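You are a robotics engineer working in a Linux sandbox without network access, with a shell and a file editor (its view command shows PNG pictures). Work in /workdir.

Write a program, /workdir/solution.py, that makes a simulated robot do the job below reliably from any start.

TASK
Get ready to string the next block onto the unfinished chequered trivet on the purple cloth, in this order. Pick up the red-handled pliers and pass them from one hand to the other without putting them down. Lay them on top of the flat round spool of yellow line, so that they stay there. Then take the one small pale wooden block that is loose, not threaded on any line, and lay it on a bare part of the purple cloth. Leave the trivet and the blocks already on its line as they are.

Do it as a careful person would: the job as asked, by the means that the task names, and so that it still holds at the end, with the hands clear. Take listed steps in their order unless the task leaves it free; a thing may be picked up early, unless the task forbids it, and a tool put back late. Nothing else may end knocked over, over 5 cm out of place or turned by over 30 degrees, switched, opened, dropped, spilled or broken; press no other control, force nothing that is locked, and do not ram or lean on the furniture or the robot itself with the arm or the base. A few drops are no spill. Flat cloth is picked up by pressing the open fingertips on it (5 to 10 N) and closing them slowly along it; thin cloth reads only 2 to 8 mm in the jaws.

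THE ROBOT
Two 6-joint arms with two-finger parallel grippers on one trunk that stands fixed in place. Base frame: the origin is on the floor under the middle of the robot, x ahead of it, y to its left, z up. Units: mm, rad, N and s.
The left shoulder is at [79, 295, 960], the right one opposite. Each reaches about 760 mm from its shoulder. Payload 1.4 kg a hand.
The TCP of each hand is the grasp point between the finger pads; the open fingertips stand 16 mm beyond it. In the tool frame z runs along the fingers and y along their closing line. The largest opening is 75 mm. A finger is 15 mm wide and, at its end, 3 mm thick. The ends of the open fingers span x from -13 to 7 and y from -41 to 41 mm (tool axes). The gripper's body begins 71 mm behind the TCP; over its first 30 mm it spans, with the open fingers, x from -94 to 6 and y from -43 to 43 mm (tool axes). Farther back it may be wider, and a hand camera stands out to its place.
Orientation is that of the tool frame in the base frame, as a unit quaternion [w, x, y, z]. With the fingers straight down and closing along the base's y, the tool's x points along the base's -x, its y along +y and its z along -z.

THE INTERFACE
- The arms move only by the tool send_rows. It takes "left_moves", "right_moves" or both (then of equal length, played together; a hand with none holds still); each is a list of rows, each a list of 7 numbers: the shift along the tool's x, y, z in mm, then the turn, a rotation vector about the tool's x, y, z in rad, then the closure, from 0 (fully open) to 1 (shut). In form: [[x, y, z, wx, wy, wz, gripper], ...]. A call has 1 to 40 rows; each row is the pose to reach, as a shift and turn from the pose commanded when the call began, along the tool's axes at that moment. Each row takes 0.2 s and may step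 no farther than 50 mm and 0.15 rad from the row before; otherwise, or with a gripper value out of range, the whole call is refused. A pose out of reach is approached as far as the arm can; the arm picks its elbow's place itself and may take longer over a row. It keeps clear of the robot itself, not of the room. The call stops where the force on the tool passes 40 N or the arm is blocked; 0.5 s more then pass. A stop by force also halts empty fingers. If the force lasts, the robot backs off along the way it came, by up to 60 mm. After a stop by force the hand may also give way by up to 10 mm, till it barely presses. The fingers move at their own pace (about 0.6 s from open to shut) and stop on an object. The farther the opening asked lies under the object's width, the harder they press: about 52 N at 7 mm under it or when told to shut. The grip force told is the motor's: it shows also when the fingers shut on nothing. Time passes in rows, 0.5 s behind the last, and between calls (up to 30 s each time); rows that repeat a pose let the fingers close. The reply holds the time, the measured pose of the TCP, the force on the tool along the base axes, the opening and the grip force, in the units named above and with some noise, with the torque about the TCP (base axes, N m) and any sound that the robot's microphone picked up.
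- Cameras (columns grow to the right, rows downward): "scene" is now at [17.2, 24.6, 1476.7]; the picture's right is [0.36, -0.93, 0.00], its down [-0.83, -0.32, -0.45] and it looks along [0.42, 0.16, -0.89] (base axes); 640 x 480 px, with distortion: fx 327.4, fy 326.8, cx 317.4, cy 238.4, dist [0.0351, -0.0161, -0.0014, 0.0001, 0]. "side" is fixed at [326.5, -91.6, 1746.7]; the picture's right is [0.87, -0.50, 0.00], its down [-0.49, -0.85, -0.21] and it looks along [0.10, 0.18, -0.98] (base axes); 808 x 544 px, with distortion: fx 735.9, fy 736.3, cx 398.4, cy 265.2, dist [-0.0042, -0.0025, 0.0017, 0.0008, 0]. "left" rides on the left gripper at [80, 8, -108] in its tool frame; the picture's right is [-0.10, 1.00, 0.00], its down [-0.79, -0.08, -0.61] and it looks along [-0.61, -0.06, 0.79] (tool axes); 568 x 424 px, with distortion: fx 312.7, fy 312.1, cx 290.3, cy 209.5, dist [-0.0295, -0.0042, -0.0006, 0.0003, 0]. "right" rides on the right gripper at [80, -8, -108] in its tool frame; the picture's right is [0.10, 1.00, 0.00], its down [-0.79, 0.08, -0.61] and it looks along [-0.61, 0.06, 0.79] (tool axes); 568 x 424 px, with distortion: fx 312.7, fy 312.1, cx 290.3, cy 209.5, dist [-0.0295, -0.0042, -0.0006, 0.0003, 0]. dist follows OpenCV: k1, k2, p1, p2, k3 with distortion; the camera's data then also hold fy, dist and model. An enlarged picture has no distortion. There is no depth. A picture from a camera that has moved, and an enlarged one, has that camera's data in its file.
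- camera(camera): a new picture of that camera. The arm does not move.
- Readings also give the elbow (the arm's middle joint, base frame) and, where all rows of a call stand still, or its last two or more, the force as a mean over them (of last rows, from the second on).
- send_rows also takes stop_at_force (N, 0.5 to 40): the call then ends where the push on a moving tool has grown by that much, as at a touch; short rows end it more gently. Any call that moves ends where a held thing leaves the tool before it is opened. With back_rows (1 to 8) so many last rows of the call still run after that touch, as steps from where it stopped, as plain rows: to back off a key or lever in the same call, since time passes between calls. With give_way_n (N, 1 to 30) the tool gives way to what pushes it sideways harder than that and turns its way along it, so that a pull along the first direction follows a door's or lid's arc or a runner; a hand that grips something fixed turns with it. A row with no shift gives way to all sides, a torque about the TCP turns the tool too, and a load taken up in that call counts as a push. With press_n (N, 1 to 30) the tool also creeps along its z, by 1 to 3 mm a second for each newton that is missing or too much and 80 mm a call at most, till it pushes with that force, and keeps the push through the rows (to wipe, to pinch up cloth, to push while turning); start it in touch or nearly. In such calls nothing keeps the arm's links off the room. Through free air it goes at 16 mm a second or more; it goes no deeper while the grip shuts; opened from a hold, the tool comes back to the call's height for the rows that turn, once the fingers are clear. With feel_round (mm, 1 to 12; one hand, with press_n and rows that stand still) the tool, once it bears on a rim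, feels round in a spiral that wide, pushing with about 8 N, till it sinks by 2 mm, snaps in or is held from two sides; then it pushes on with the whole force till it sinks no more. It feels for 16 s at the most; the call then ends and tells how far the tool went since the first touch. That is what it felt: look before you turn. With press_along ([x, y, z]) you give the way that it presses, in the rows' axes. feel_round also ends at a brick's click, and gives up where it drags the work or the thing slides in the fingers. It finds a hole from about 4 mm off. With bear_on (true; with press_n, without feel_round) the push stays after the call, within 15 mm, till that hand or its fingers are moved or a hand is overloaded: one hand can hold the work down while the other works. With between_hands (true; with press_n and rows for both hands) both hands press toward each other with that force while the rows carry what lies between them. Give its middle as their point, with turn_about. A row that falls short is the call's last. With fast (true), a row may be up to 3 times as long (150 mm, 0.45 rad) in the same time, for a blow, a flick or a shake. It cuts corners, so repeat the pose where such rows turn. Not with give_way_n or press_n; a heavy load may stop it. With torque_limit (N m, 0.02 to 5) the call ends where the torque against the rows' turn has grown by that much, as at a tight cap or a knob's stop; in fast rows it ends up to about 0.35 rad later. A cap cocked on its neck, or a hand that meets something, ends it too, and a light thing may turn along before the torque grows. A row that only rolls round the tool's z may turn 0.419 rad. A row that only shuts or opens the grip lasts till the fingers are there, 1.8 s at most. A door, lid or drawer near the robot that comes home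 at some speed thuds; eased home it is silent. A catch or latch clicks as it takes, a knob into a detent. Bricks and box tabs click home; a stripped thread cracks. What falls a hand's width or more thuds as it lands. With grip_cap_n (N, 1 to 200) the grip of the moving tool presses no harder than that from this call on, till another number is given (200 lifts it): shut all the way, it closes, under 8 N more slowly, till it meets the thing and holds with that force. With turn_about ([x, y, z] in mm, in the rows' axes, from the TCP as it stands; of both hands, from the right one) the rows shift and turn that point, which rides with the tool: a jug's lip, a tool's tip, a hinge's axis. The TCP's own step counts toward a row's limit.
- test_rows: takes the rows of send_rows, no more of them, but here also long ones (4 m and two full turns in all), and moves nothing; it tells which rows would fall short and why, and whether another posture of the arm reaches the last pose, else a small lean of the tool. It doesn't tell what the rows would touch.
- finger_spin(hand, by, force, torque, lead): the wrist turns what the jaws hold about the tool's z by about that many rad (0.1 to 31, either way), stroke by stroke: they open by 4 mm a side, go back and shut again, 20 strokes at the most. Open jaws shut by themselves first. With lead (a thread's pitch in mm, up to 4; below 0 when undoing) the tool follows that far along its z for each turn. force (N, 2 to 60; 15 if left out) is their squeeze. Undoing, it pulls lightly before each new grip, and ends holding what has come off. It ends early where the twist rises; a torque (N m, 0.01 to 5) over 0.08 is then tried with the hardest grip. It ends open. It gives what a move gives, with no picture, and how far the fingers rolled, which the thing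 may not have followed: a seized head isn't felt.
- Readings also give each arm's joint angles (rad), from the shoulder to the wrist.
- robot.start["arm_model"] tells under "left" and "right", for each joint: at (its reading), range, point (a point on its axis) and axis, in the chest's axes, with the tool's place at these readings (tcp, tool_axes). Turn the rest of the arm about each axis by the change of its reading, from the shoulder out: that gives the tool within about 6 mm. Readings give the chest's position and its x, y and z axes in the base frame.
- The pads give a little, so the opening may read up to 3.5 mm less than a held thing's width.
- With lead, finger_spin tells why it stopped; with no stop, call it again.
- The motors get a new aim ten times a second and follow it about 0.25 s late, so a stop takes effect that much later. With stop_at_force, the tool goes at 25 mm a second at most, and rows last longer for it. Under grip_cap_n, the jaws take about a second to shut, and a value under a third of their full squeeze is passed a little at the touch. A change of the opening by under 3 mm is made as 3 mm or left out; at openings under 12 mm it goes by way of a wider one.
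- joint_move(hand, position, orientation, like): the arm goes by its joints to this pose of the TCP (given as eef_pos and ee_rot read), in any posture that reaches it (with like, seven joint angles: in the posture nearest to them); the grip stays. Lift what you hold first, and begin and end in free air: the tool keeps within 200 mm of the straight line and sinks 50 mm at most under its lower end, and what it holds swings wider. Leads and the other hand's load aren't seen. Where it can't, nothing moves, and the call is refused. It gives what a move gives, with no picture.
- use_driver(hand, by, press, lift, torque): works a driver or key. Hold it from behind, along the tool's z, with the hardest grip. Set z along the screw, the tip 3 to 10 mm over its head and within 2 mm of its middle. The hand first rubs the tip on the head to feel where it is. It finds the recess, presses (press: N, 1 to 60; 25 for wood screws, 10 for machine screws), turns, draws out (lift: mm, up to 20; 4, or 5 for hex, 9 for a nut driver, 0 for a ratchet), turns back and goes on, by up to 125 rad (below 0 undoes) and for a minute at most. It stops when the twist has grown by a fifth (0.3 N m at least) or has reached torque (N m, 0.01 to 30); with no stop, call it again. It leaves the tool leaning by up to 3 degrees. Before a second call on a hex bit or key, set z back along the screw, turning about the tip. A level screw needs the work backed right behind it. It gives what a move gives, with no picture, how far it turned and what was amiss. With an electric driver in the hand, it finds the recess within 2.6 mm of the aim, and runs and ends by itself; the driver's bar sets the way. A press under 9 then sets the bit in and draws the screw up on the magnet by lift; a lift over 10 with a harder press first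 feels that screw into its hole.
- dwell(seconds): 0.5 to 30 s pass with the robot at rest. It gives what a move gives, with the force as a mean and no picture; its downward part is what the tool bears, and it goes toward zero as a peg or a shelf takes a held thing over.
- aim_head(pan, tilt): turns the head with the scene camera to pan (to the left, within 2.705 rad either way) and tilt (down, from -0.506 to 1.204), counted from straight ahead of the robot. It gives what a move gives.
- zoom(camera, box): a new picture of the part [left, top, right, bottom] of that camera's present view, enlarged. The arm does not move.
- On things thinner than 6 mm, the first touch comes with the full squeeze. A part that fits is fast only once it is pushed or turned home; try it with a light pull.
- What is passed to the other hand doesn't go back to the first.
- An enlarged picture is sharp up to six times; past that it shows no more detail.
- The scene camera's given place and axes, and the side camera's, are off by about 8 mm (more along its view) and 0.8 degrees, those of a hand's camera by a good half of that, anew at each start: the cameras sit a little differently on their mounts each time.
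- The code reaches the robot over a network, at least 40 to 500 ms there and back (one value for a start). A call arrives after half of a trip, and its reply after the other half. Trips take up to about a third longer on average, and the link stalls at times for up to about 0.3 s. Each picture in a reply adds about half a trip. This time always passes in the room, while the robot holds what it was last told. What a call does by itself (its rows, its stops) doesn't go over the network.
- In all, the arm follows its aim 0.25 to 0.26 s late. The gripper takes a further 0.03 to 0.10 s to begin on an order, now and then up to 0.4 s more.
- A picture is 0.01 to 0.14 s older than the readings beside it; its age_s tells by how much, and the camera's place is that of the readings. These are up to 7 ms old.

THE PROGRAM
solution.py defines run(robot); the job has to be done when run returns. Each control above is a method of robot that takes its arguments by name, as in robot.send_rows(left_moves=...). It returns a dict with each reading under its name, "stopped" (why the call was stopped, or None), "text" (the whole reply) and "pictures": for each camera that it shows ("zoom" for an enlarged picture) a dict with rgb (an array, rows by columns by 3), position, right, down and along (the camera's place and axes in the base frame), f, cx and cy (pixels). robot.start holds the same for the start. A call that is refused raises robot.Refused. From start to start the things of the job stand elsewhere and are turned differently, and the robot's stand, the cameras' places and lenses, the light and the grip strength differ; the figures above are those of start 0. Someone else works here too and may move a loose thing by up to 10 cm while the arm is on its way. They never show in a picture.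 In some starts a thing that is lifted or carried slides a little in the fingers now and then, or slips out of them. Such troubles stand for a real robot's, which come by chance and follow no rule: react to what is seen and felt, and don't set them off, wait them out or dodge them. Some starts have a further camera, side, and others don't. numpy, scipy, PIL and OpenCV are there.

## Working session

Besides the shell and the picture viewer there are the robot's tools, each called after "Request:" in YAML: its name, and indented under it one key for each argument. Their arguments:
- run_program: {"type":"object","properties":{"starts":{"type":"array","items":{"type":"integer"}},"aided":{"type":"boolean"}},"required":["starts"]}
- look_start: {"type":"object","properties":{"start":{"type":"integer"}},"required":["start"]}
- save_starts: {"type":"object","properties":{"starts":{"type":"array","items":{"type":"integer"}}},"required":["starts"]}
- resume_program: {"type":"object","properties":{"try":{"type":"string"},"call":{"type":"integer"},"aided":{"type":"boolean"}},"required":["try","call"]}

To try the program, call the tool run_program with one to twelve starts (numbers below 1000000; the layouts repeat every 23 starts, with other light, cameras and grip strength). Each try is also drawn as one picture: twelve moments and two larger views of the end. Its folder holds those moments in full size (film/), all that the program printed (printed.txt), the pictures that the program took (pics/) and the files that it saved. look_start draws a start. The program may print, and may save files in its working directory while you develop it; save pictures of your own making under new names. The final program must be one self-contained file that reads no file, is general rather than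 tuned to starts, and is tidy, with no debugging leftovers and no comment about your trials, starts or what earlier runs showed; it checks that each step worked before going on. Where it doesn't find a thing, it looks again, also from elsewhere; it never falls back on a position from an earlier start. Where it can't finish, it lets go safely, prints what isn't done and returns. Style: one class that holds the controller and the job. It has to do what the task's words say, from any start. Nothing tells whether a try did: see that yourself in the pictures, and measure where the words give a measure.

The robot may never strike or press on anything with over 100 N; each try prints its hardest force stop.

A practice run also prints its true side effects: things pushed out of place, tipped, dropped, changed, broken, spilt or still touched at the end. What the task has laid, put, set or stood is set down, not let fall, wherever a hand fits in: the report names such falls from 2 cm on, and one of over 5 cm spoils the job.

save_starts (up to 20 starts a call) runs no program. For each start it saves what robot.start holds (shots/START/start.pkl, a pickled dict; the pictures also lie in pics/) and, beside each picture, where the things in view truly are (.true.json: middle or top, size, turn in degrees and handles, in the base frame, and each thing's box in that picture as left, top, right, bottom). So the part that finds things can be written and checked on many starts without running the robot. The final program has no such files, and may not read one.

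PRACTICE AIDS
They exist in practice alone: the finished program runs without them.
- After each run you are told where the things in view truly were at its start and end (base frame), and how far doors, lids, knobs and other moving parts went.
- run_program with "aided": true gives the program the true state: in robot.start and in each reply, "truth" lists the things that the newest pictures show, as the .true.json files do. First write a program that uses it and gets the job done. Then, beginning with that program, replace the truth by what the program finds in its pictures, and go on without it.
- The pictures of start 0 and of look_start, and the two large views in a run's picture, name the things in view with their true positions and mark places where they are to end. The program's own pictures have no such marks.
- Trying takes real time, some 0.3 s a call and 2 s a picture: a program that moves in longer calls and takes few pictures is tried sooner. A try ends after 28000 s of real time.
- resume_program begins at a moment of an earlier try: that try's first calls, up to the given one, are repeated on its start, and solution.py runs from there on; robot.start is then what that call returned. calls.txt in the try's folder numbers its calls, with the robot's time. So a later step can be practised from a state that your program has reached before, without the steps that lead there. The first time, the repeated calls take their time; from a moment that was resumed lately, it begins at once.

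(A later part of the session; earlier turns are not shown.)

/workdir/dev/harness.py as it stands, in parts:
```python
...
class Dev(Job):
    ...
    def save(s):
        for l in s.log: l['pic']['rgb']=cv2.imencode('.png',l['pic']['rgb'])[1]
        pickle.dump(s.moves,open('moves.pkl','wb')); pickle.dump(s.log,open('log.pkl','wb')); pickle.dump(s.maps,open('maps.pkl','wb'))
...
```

```bash
cd /workdir && cat > dev/t40.py <<'E'
import numpy as np
def check(rows):
    for s,(pl,sp0,sp,bl,yaw,c0,c1) in rows.items():
        c0,c1=np.array(c0,float),np.array(c1,float)
        c,sn=np.cos(np.radians(yaw)),np.sin(np.radians(yaw))
        P=np.array(bl)+np.array([[12.5*a*c-6.5*b*sn,12.5*a*sn+6.5*b*c] for a in(-1,1) for b in(-1,1)])
        def off(A,B):
            u=(B-A)/np.linalg.norm(B-A); return ((P-A)@np.array([-u[1],u[0]])).min()
        edge=min(off(c1[i],c1[(i+1)%4]) for i in range(4))
        # the trivet's near side, in the frame of the cloth as it lay at the start
        u=(c0[2]-c0[1])/np.linalg.norm(c0[2]-c0[1]); turn=np.arctan2(u[1],u[0])-np.arctan2(-60,146)
        R=np.array([[np.cos(turn),-np.sin(turn)],[np.sin(turn),np.cos(turn)]])
        n=np.array([np.cos(np.radians(73)),np.sin(np.radians(73))])
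        gap=np.array([10,-47])@n-13-(((P-c0.mean(0))@R)@n).max()
        print(s,'pliers off spool centre %4.1f  spool moved %3.1f  block: to cloth edge %4.1f, to trivet %4.1f  cloth corner moved %3.1f'%(np.hypot(*np.subtract(pl,sp)),np.hypot(*np.subtract(sp,sp0)),edge,gap,np.linalg.norm(c1-c0,axis=1).max()))
A=[[456,336],[381,153],[527,93],[601,282]];B=[[527,336],[452,153],[598,93],[672,282]];C=[[421,371],[345,188],[492,129],[566,317]]
if __name__=='__main__':
  check({143:((591,45),(602,40),(607,42),(509,125),11,A,[[456,336],[383,152],[529,94],[601,282]]),
144:((531,-29),(537,-39),(538,-38),(502,128),-132,A,[[456,336],[386,151],[530,94],[601,282]]),
145:((548,-98),(557,-103),(560,-101),(578,127),89,B,[[527,336],[453,152],[598,93],[672,282]]),
146:((609,-54),(618,-54),(620,-53),(574,126),-104,B,[[526,335],[458,149],[602,94],[672,282]]),
147:((455,-23),(462,-32),(463,-32),(474,159),170,C,[[420,370],[352,184],[497,129],[565,318]]),
148:((455,-60),(451,-52),(453,-52),(466,164),153,C,[[421,371],[348,187],[493,129],[566,317]]),
149:((493,-75),(498,-86),(499,-86),(508,127),50,A,A),
150:((559,-4),(566,-11),(567,-11),(509,125),50,A,[[456,336],[382,153],[527,94],[601,282]]),
151:((508,-67),(506,-79),(507,-79),(502,129),-70,A,A),
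152:((407,-80),(407,-93),(407,-93),(432,124),-28,[[386,336],[310,153],[456,93],[530,282]],[[386,336],[310,153],[456,93],[530,281]]),
153:((491,-171),(498,-179),(498,-179),(491,-13),90,[[610,165],[427,89],[489,-57],[674,24]],[[610,165],[428,88],[489,-56],[674,24]]),
154:((495,-52),(502,-62),(504,-62),(508,126),-39,A,A)})
E
python dev/t40.py
```

```text
143 pliers off spool centre 16.3  spool moved 5.4  block: to cloth edge  9.2, to trivet 15.2  cloth corner moved 2.2
144 pliers off spool centre 11.4  spool moved 1.4  block: to cloth edge  7.3, to trivet 11.9  cloth corner moved 5.4
145 pliers off spool centre 12.4  spool moved 3.6  block: to cloth edge 10.0, to trivet 11.7  cloth corner moved 1.4
146 pliers off spool centre 11.0  spool moved 2.2  block: to cloth edge  6.7, to trivet 14.8  cloth corner moved 7.2
147 pliers off spool centre 12.0  spool moved 1.0  block: to cloth edge 11.2, to trivet 20.4  cloth corner moved 8.1
148 pliers off spool centre  8.2  spool moved 2.0  block: to cloth edge 14.9, to trivet 17.1  cloth corner moved 3.2
149 pliers off spool centre 12.5  spool moved 1.0  block: to cloth edge 10.3, to trivet 11.1  cloth corner moved 0.0
150 pliers off spool centre 10.6  spool moved 1.0  block: to cloth edge  8.0, to trivet 12.8  cloth corner moved 1.0
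151 pliers off spool centre 12.0  spool moved 1.0  block: to cloth edge 10.2, to trivet 11.1  cloth corner moved 0.0
152 pliers off spool centre 13.0  spool moved 0.0  block: to cloth edge 11.8, to trivet 20.8  cloth corner moved 1.0
153 pliers off spool centre 10.6  spool moved 0.0  block: to cloth edge  7.8, to trivet 17.7  cloth corner moved 1.4
154 pliers off spool centre 13.5  spool moved 2.0  block: to cloth edge 13.5, to trivet 15.4  cloth corner moved 0.0
```

View /workdir/runs/026_start152/film.png

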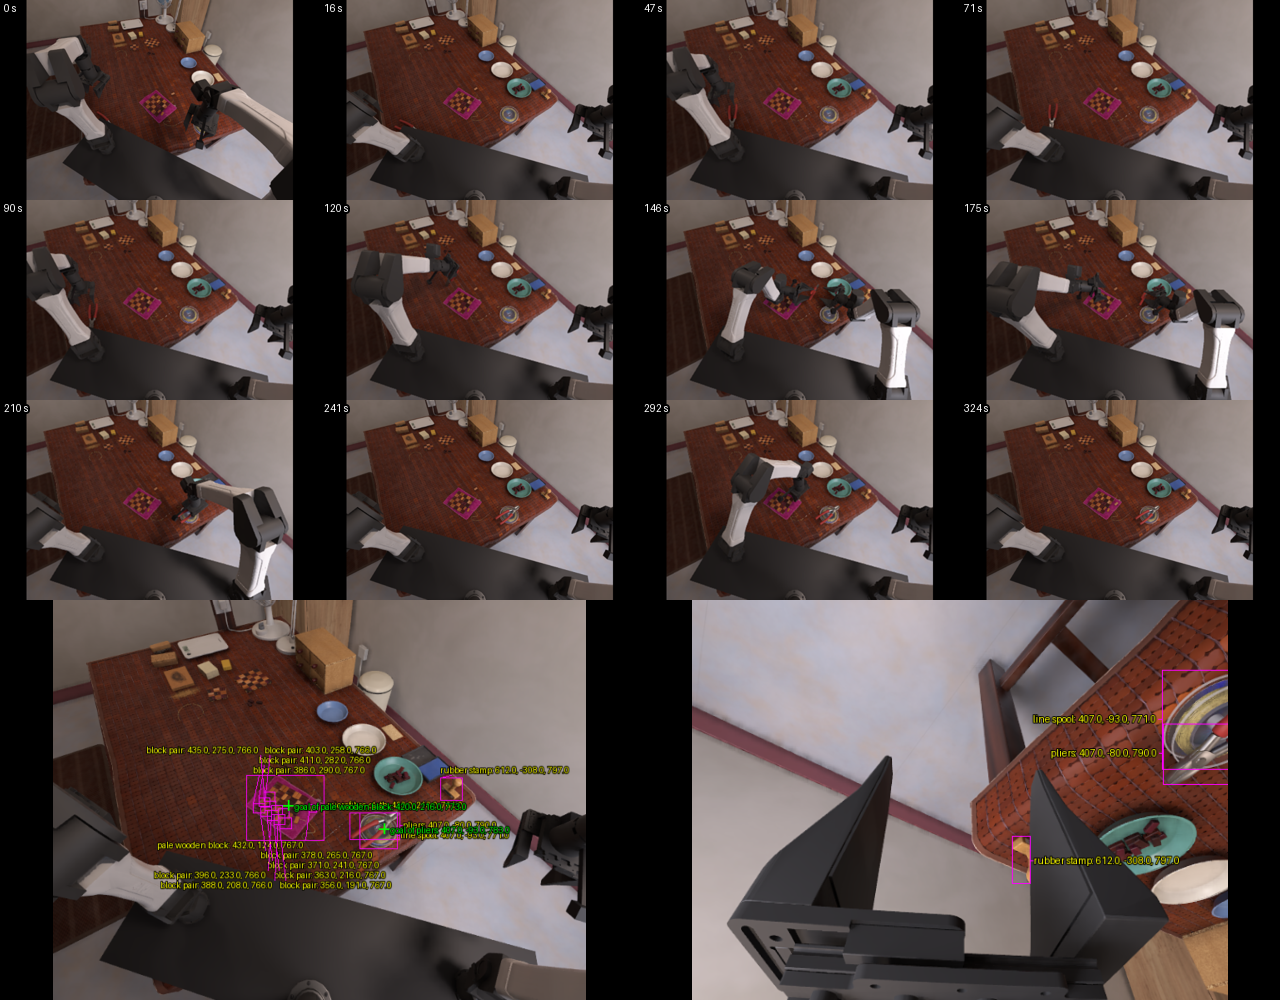

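```bash
cd /workdir && for d in runs/026_*; do echo "$d: $(ls $d/pics/*.png | sed -E 's/.*_([a-z]+)\.png/\1/' | cut -c1 | tr -d '\n')"; done; ls runs/026_start152/pics | head -8
```

```text
runs/026_start143: lrsslrszzzzlllllllllllrrrrrrrrrrrszzzzllllllllllszzzz
runs/026_start144: lrsslrszzzzlllllllllllrrrrrrrrrrszzzzllllllllllszzzz
runs/026_start145: lrsslrszzzzllllllrrrrrrrrrrszzzzlllllllllllllllszzzz
runs/026_start146: lrsslrszzzzllllllllllllllllrrrrrrrrrrszzzzlllllllllllllllszzzz
runs/026_start147: lrsslrszzzzllllllrrrrrrrrrrszzzzllllllllllszzzz
runs/026_start148: lrsslrszzzzllllllrrrrrrrrrrszzzzllllllllllszzzz
runs/026_start149: lrsslrszzzzllllllrrrrrrrrrrszzzzrrrrrrrrrrszzzz
runs/026_start150: lrsslrszzzzllllllllllllllrrrrrrrrrrszzzzllllllllllszzzz
runs/026_start151: lrsslrszzzzllllllrrrrrrrrrrszzzzlllllrrrrrrrrrrszzzz
runs/026_start152: lrsslrszzzzlllllllszzzzllllllrrrrrrrrrrszzzzllllllllllszzzz
runs/026_start153: lrsslrszzzzllllllrrrrrrrrrrszzzzrrrrrrrrrrszzzz
runs/026_start154: lrsslrszzzzllllllrrrrrrrrrrszzzzllllllllllszzzz
000_left.json
000_left.png
000_right.json
000_right.png
000_scene.json
000_scene.png
000_side.json
000_side.png
```

```bash
cd /workdir && python - <<'E'
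import glob
from PIL import Image, ImageDraw
fs=sorted(glob.glob('runs/026_start152/pics/*_left.png'))[2:14]
W,H=378,282
im=Image.new('RGB',(W*4,H*3))
for i,f in enumerate(fs):
    t=Image.open(f).convert('RGB').resize((W,H)); ImageDraw.Draw(t).text((4,4),f.split('/')[-1],fill='yellow'); im.paste(t,(i%4*W,i//4*H))
im.save('dev/m152.png')
E
sed -n 10,48p runs/026_start152/calls.txt | tr '\n' ';'
```

```text
10 17.4 s zoom;11 30.5 s send_rows;12 30.7 s camera;13 34.2 s send_rows;14 34.5 s camera;15 40.5 s send_rows;16 40.7 s camera;17 47.2 s send_rows;18 47.5 s camera;19 50.5 s send_rows;20 50.8 s camera;21 54.4 s send_rows;22 54.6 s camera;23 58.1 s send_rows;24 58.4 s camera;25 60.9 s send_rows;26 63.4 s send_rows;27 65.8 s send_rows;28 71.0 s send_rows;29 72.3 s aim_head;30 72.5 s camera;31 72.9 s zoom;32 73.3 s zoom;33 73.8 s zoom;34 74.2 s zoom;35 84.7 s send_rows;36 90.2 s send_rows;37 90.5 s camera;38 93.6 s send_rows;39 93.9 s camera;40 97.5 s send_rows;41 97.7 s camera;42 101.5 s send_rows;43 101.8 s camera;44 104.7 s send_rows;45 107.2 s send_rows;46 107.5 s camera;47 108.9 s send_rows;48 119.7 s send_rows;
```

View /workdir/dev/m152.png

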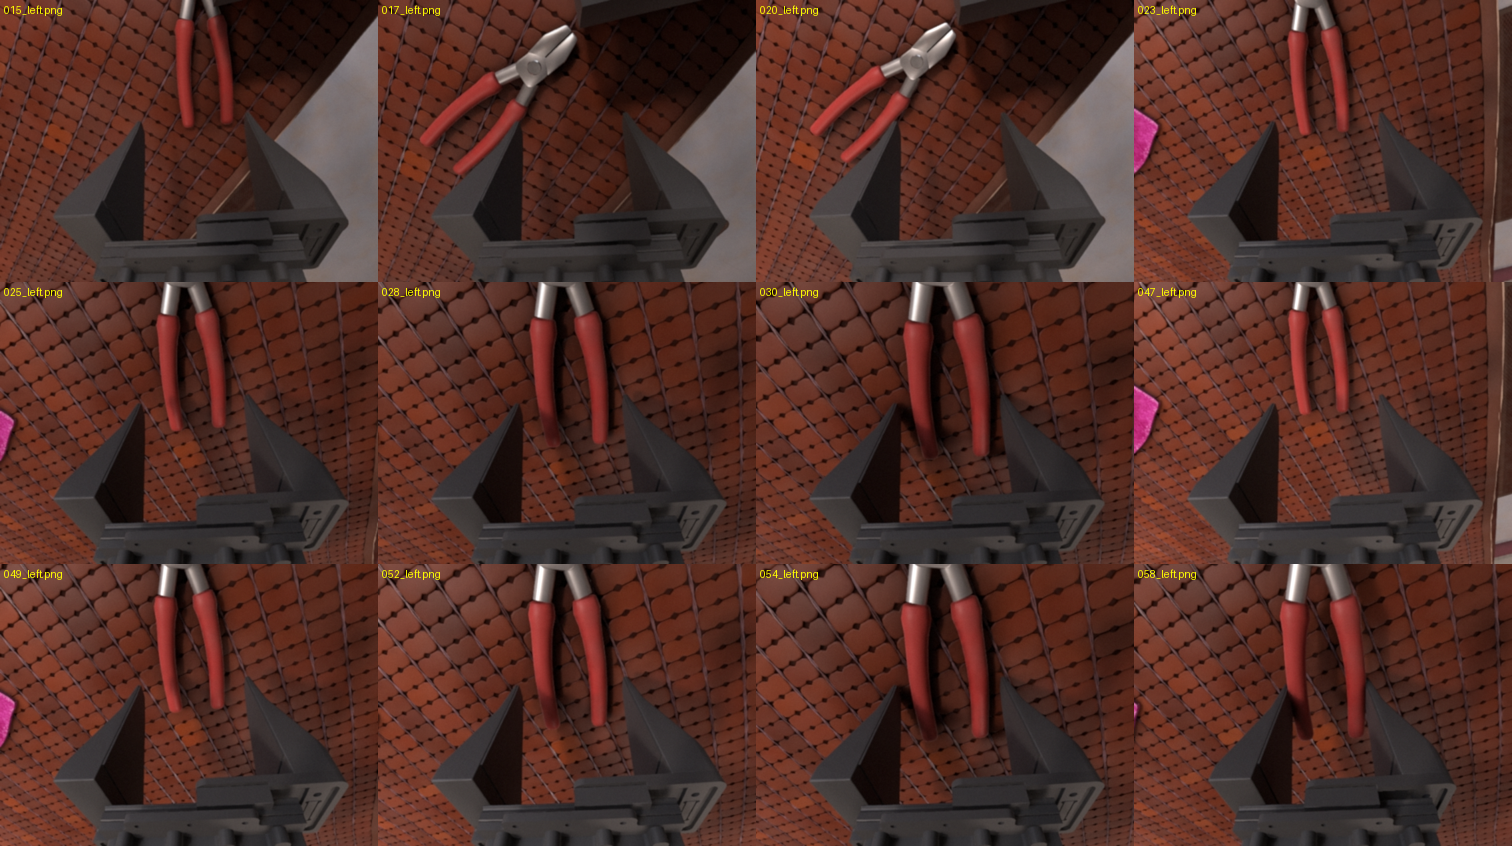

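```bash
cd /workdir && sed -n 1,110p solution.py; echo ......; grep -nE "^class |^def |^    def " solution.py | awk -F'[ (:]+' '{printf "%s ", ($2=="class"?"\n[class "$3"]":($2=="def"?$3:"."$3))}' | fold -w 200; echo; grep -niE "trial|earlier run|debug|todo|start [0-9]|runs? show" solution.py; python -m pyflakes solution.py 2>&1 | head
```

```text
"""Pass the pliers from hand to hand, lay them on the spool, then lay the loose block on the cloth.

Lengths are in mm and angles in rad.  A pose is a pair (position, axes); the geometric helpers
take whole arrays of poses, so that many candidates can be judged at once.
"""
import re

import cv2
import numpy as np
from scipy.spatial.transform import Rotation

UP = np.array([0.0, 0.0, 1.0])
SIDE = {"left": 1, "right": -1}
OTHER = {"left": "right", "right": "left"}

# The robot.
UPPER_ARM, FOREARM, WRIST, HAND, TCP_OFFSET, ELBOW_BEND = 264.0, 252.2, 74.0, 166.3, 44.0, 0.2402
JOINT_LOW = np.array([-2.583, -1.536, 0.035, -1.536, 0.035, -2.059])
JOINT_HIGH = np.array([3.019, 2.059, 3.054, 1.536, 3.107, 2.059])
JOINT_PLAY = np.array([4, 12, 8, 4, 4, 5]) * 1e-3          # what friction holds each joint back by
JOINT_STIFFNESS = np.array([80, 80, 80, 12, 12, 12]) * 1e3   # N mm a rad
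PLATE = np.array([[-70.0, -432.0, 830.0], [170.0, 432.0, 895.0]])   # the arms' mounting plate
FULL_OPENING = 75.0
PADS = np.array([-1.0, 0.0, 9.0])                           # where the pads meet a low thing (tool frame)
HOVER = 70.0                                                # how far off a hand stops to look before it comes down
STAND_OFF = 90.0                                            # the same, before it takes something from the other hand
PRESS = 7.0                                                 # how far the soft arm is sent beyond a touch
EASE = 1.0                                                  # how far above that touch it is sent to ease off
RELEASE = 9.0                                               # how far the fingers open to let go
WELL_LAID = 25.0                                            # how far off the spool's middle the pliers may balance
TRIES = 9
FELL_SHORT = r"as far as the arm can: rows? (\d+).*?short by ([\d.]+) mm and ([\d.]+) rad"
PARKING = {"left": (np.array([130.0, 530, 960]), 1.27), "right": (np.array([290.0, -360, 960]), -0.25)}
SURVEY_SPOTS = np.array([[330, 400, 760.0], [620, 300, 760], [400, 0, 760], [680, -80, 760]])

# The things.
TABLE = 760.0
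WEAVE = np.array([17.0, 14.87])                             # pitch of the table mat's tiles
BLOCK = np.array([25.0, 13.0, 8.0])
SPOOL_RADIUS, SPOOL_HEIGHT = 55.5, 22.0
HANDLE = np.array([[-82, 20.3, 6.7], [-60, 21, 6.65], [-40, 20.85, 6.7], [-25, 19.7, 6.8], [-12, 18.2, 7.05],
                   [-3, 16.8, 7.4], [4, 15.5, 8.2], [9, 14.7, 8.7], [13.5, 14, 8.3]])   # place, offset, radius
JAW = np.array([[40, 11.4, 0], [69.5, 12.5, 0], [87.5, 6.7, 0], [87.5, 0, 0]])   # one side of the pliers' head
HINGE = np.array([47.0, 0, 0])
GAPES = np.radians(np.arange(0, 37, 6))                     # how far open the pliers may lie
PLIERS_HALF_HEIGHT = 8.0
TURNED_OVER = np.zeros(3), np.diag([1.0, -1, -1])
CLOTH_AREA = 197.0 * 157.0
CLUTTER_HEIGHT = 33.0
DRAPE = 50.0                                                # how much of the mat's rim may hang over the table's edge
MAT_HUE = 11.0
MAP_ORIGIN, MAP_CELL, MAP_SHAPE = np.array([100.0, -600.0]), 1.5, (900, 600)


def unit(vectors):
    return vectors / np.maximum(np.linalg.norm(vectors, axis=-1, keepdims=True), 1e-9)


def dot(a, b):
    return np.sum(a * b, axis=-1)


def heading(angle):
    """The level unit vector at this angle from the base's x."""
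    return np.stack([np.cos(angle), np.sin(angle), np.zeros_like(angle)], -1)


def turned(vectors):
    """Rotation matrices of rotation vectors."""
    vectors = np.asarray(vectors, float)
    return Rotation.from_rotvec(vectors.reshape(-1, 3)).as_matrix().reshape(vectors.shape + (3,))


def turn_of(axes):
    """Rotation vectors of rotation matrices."""
    return Rotation.from_matrix(axes.reshape(-1, 3, 3)).as_rotvec().reshape(axes.shape[:-1])


def placed(pose, points):
    """Points given in the frame of a pose, in the frame that the pose is given in."""
    return pose[0][..., None, :] + points @ np.swapaxes(pose[1], -1, -2)


def compose(outer, inner):
    return outer[0] + dot(outer[1], inner[0][..., None, :]), outer[1] @ inner[1]


def inverse(pose):
    axes = np.swapaxes(pose[1], -1, -2)
    return -dot(axes, pose[0][..., None, :]), axes


def pointing_down(yaw, tilt=0.0):
    """Tool axes with level jaws, the camera on the side opposite to yaw and the fingers tilted towards yaw."""
    yaw, tilt = np.broadcast_arrays(np.asarray(yaw, float), np.asarray(tilt, float))
    z = np.sin(tilt)[..., None] * heading(yaw) - np.cos(tilt)[..., None] * UP
    y = heading(yaw + np.pi / 2)
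    return np.stack([np.cross(y, z), y, z], -1)


def arm_base(hand):
    return np.array([60.0, 300.0 * SIDE[hand], 960.0])


def forward(hand, q):
    """The tool's pose and the places of shoulder, elbow, wrist and hand joint at these joint angles."""
    side = SIDE[hand]
    out = heading(-side * q[..., 0])

    def link(pitch):
......
unit dot heading turned turn_of placed compose inverse pointing_down arm_base forward link solve_arm joint_room sag play fingertips hand_hull off_segment off_plate level_grid cells on_map best_spot le
vel_distance within angle_between short_of grid_of cheapest minimise yaw_of lying standing backed_off project sample blur grown reddish offset_pose weave_offset ramp tints hue_of_mat colour_layers edg
e straight_edges pliers_outline block_outlines spool_outline finger_outline across_outline outline_match edge_misses fit_outline poses cost find_outline merit best_fit prism span_of pieces_of find_thi
ng fit_held_pliers pads_on squared_up gape_of share_in_view seems_there track_thing track_cloth covered footprint masked hidden gripper_pieces plan_view weave_yaw largest filled distance_from 
[class Job] __init__ reading joints opening pose solve clearance gap_to_other_arm send follow line travel rise park grip picture hand_picture look check_grip survey find_cloth find off_centre where no
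te lookouts locate align sight setback_cost approach_cost laying laying_costs nearest_hand pliers_grasp taking meeting block_grasp block_pull pliers_pull holder come_down descend land holds_as ease pi
ck_up put_down release hand_over close_in pull bring_in_reach pass_pliers lay_pliers lay_block let_go steps_left work run 
python3.13: No module named pyflakes
```

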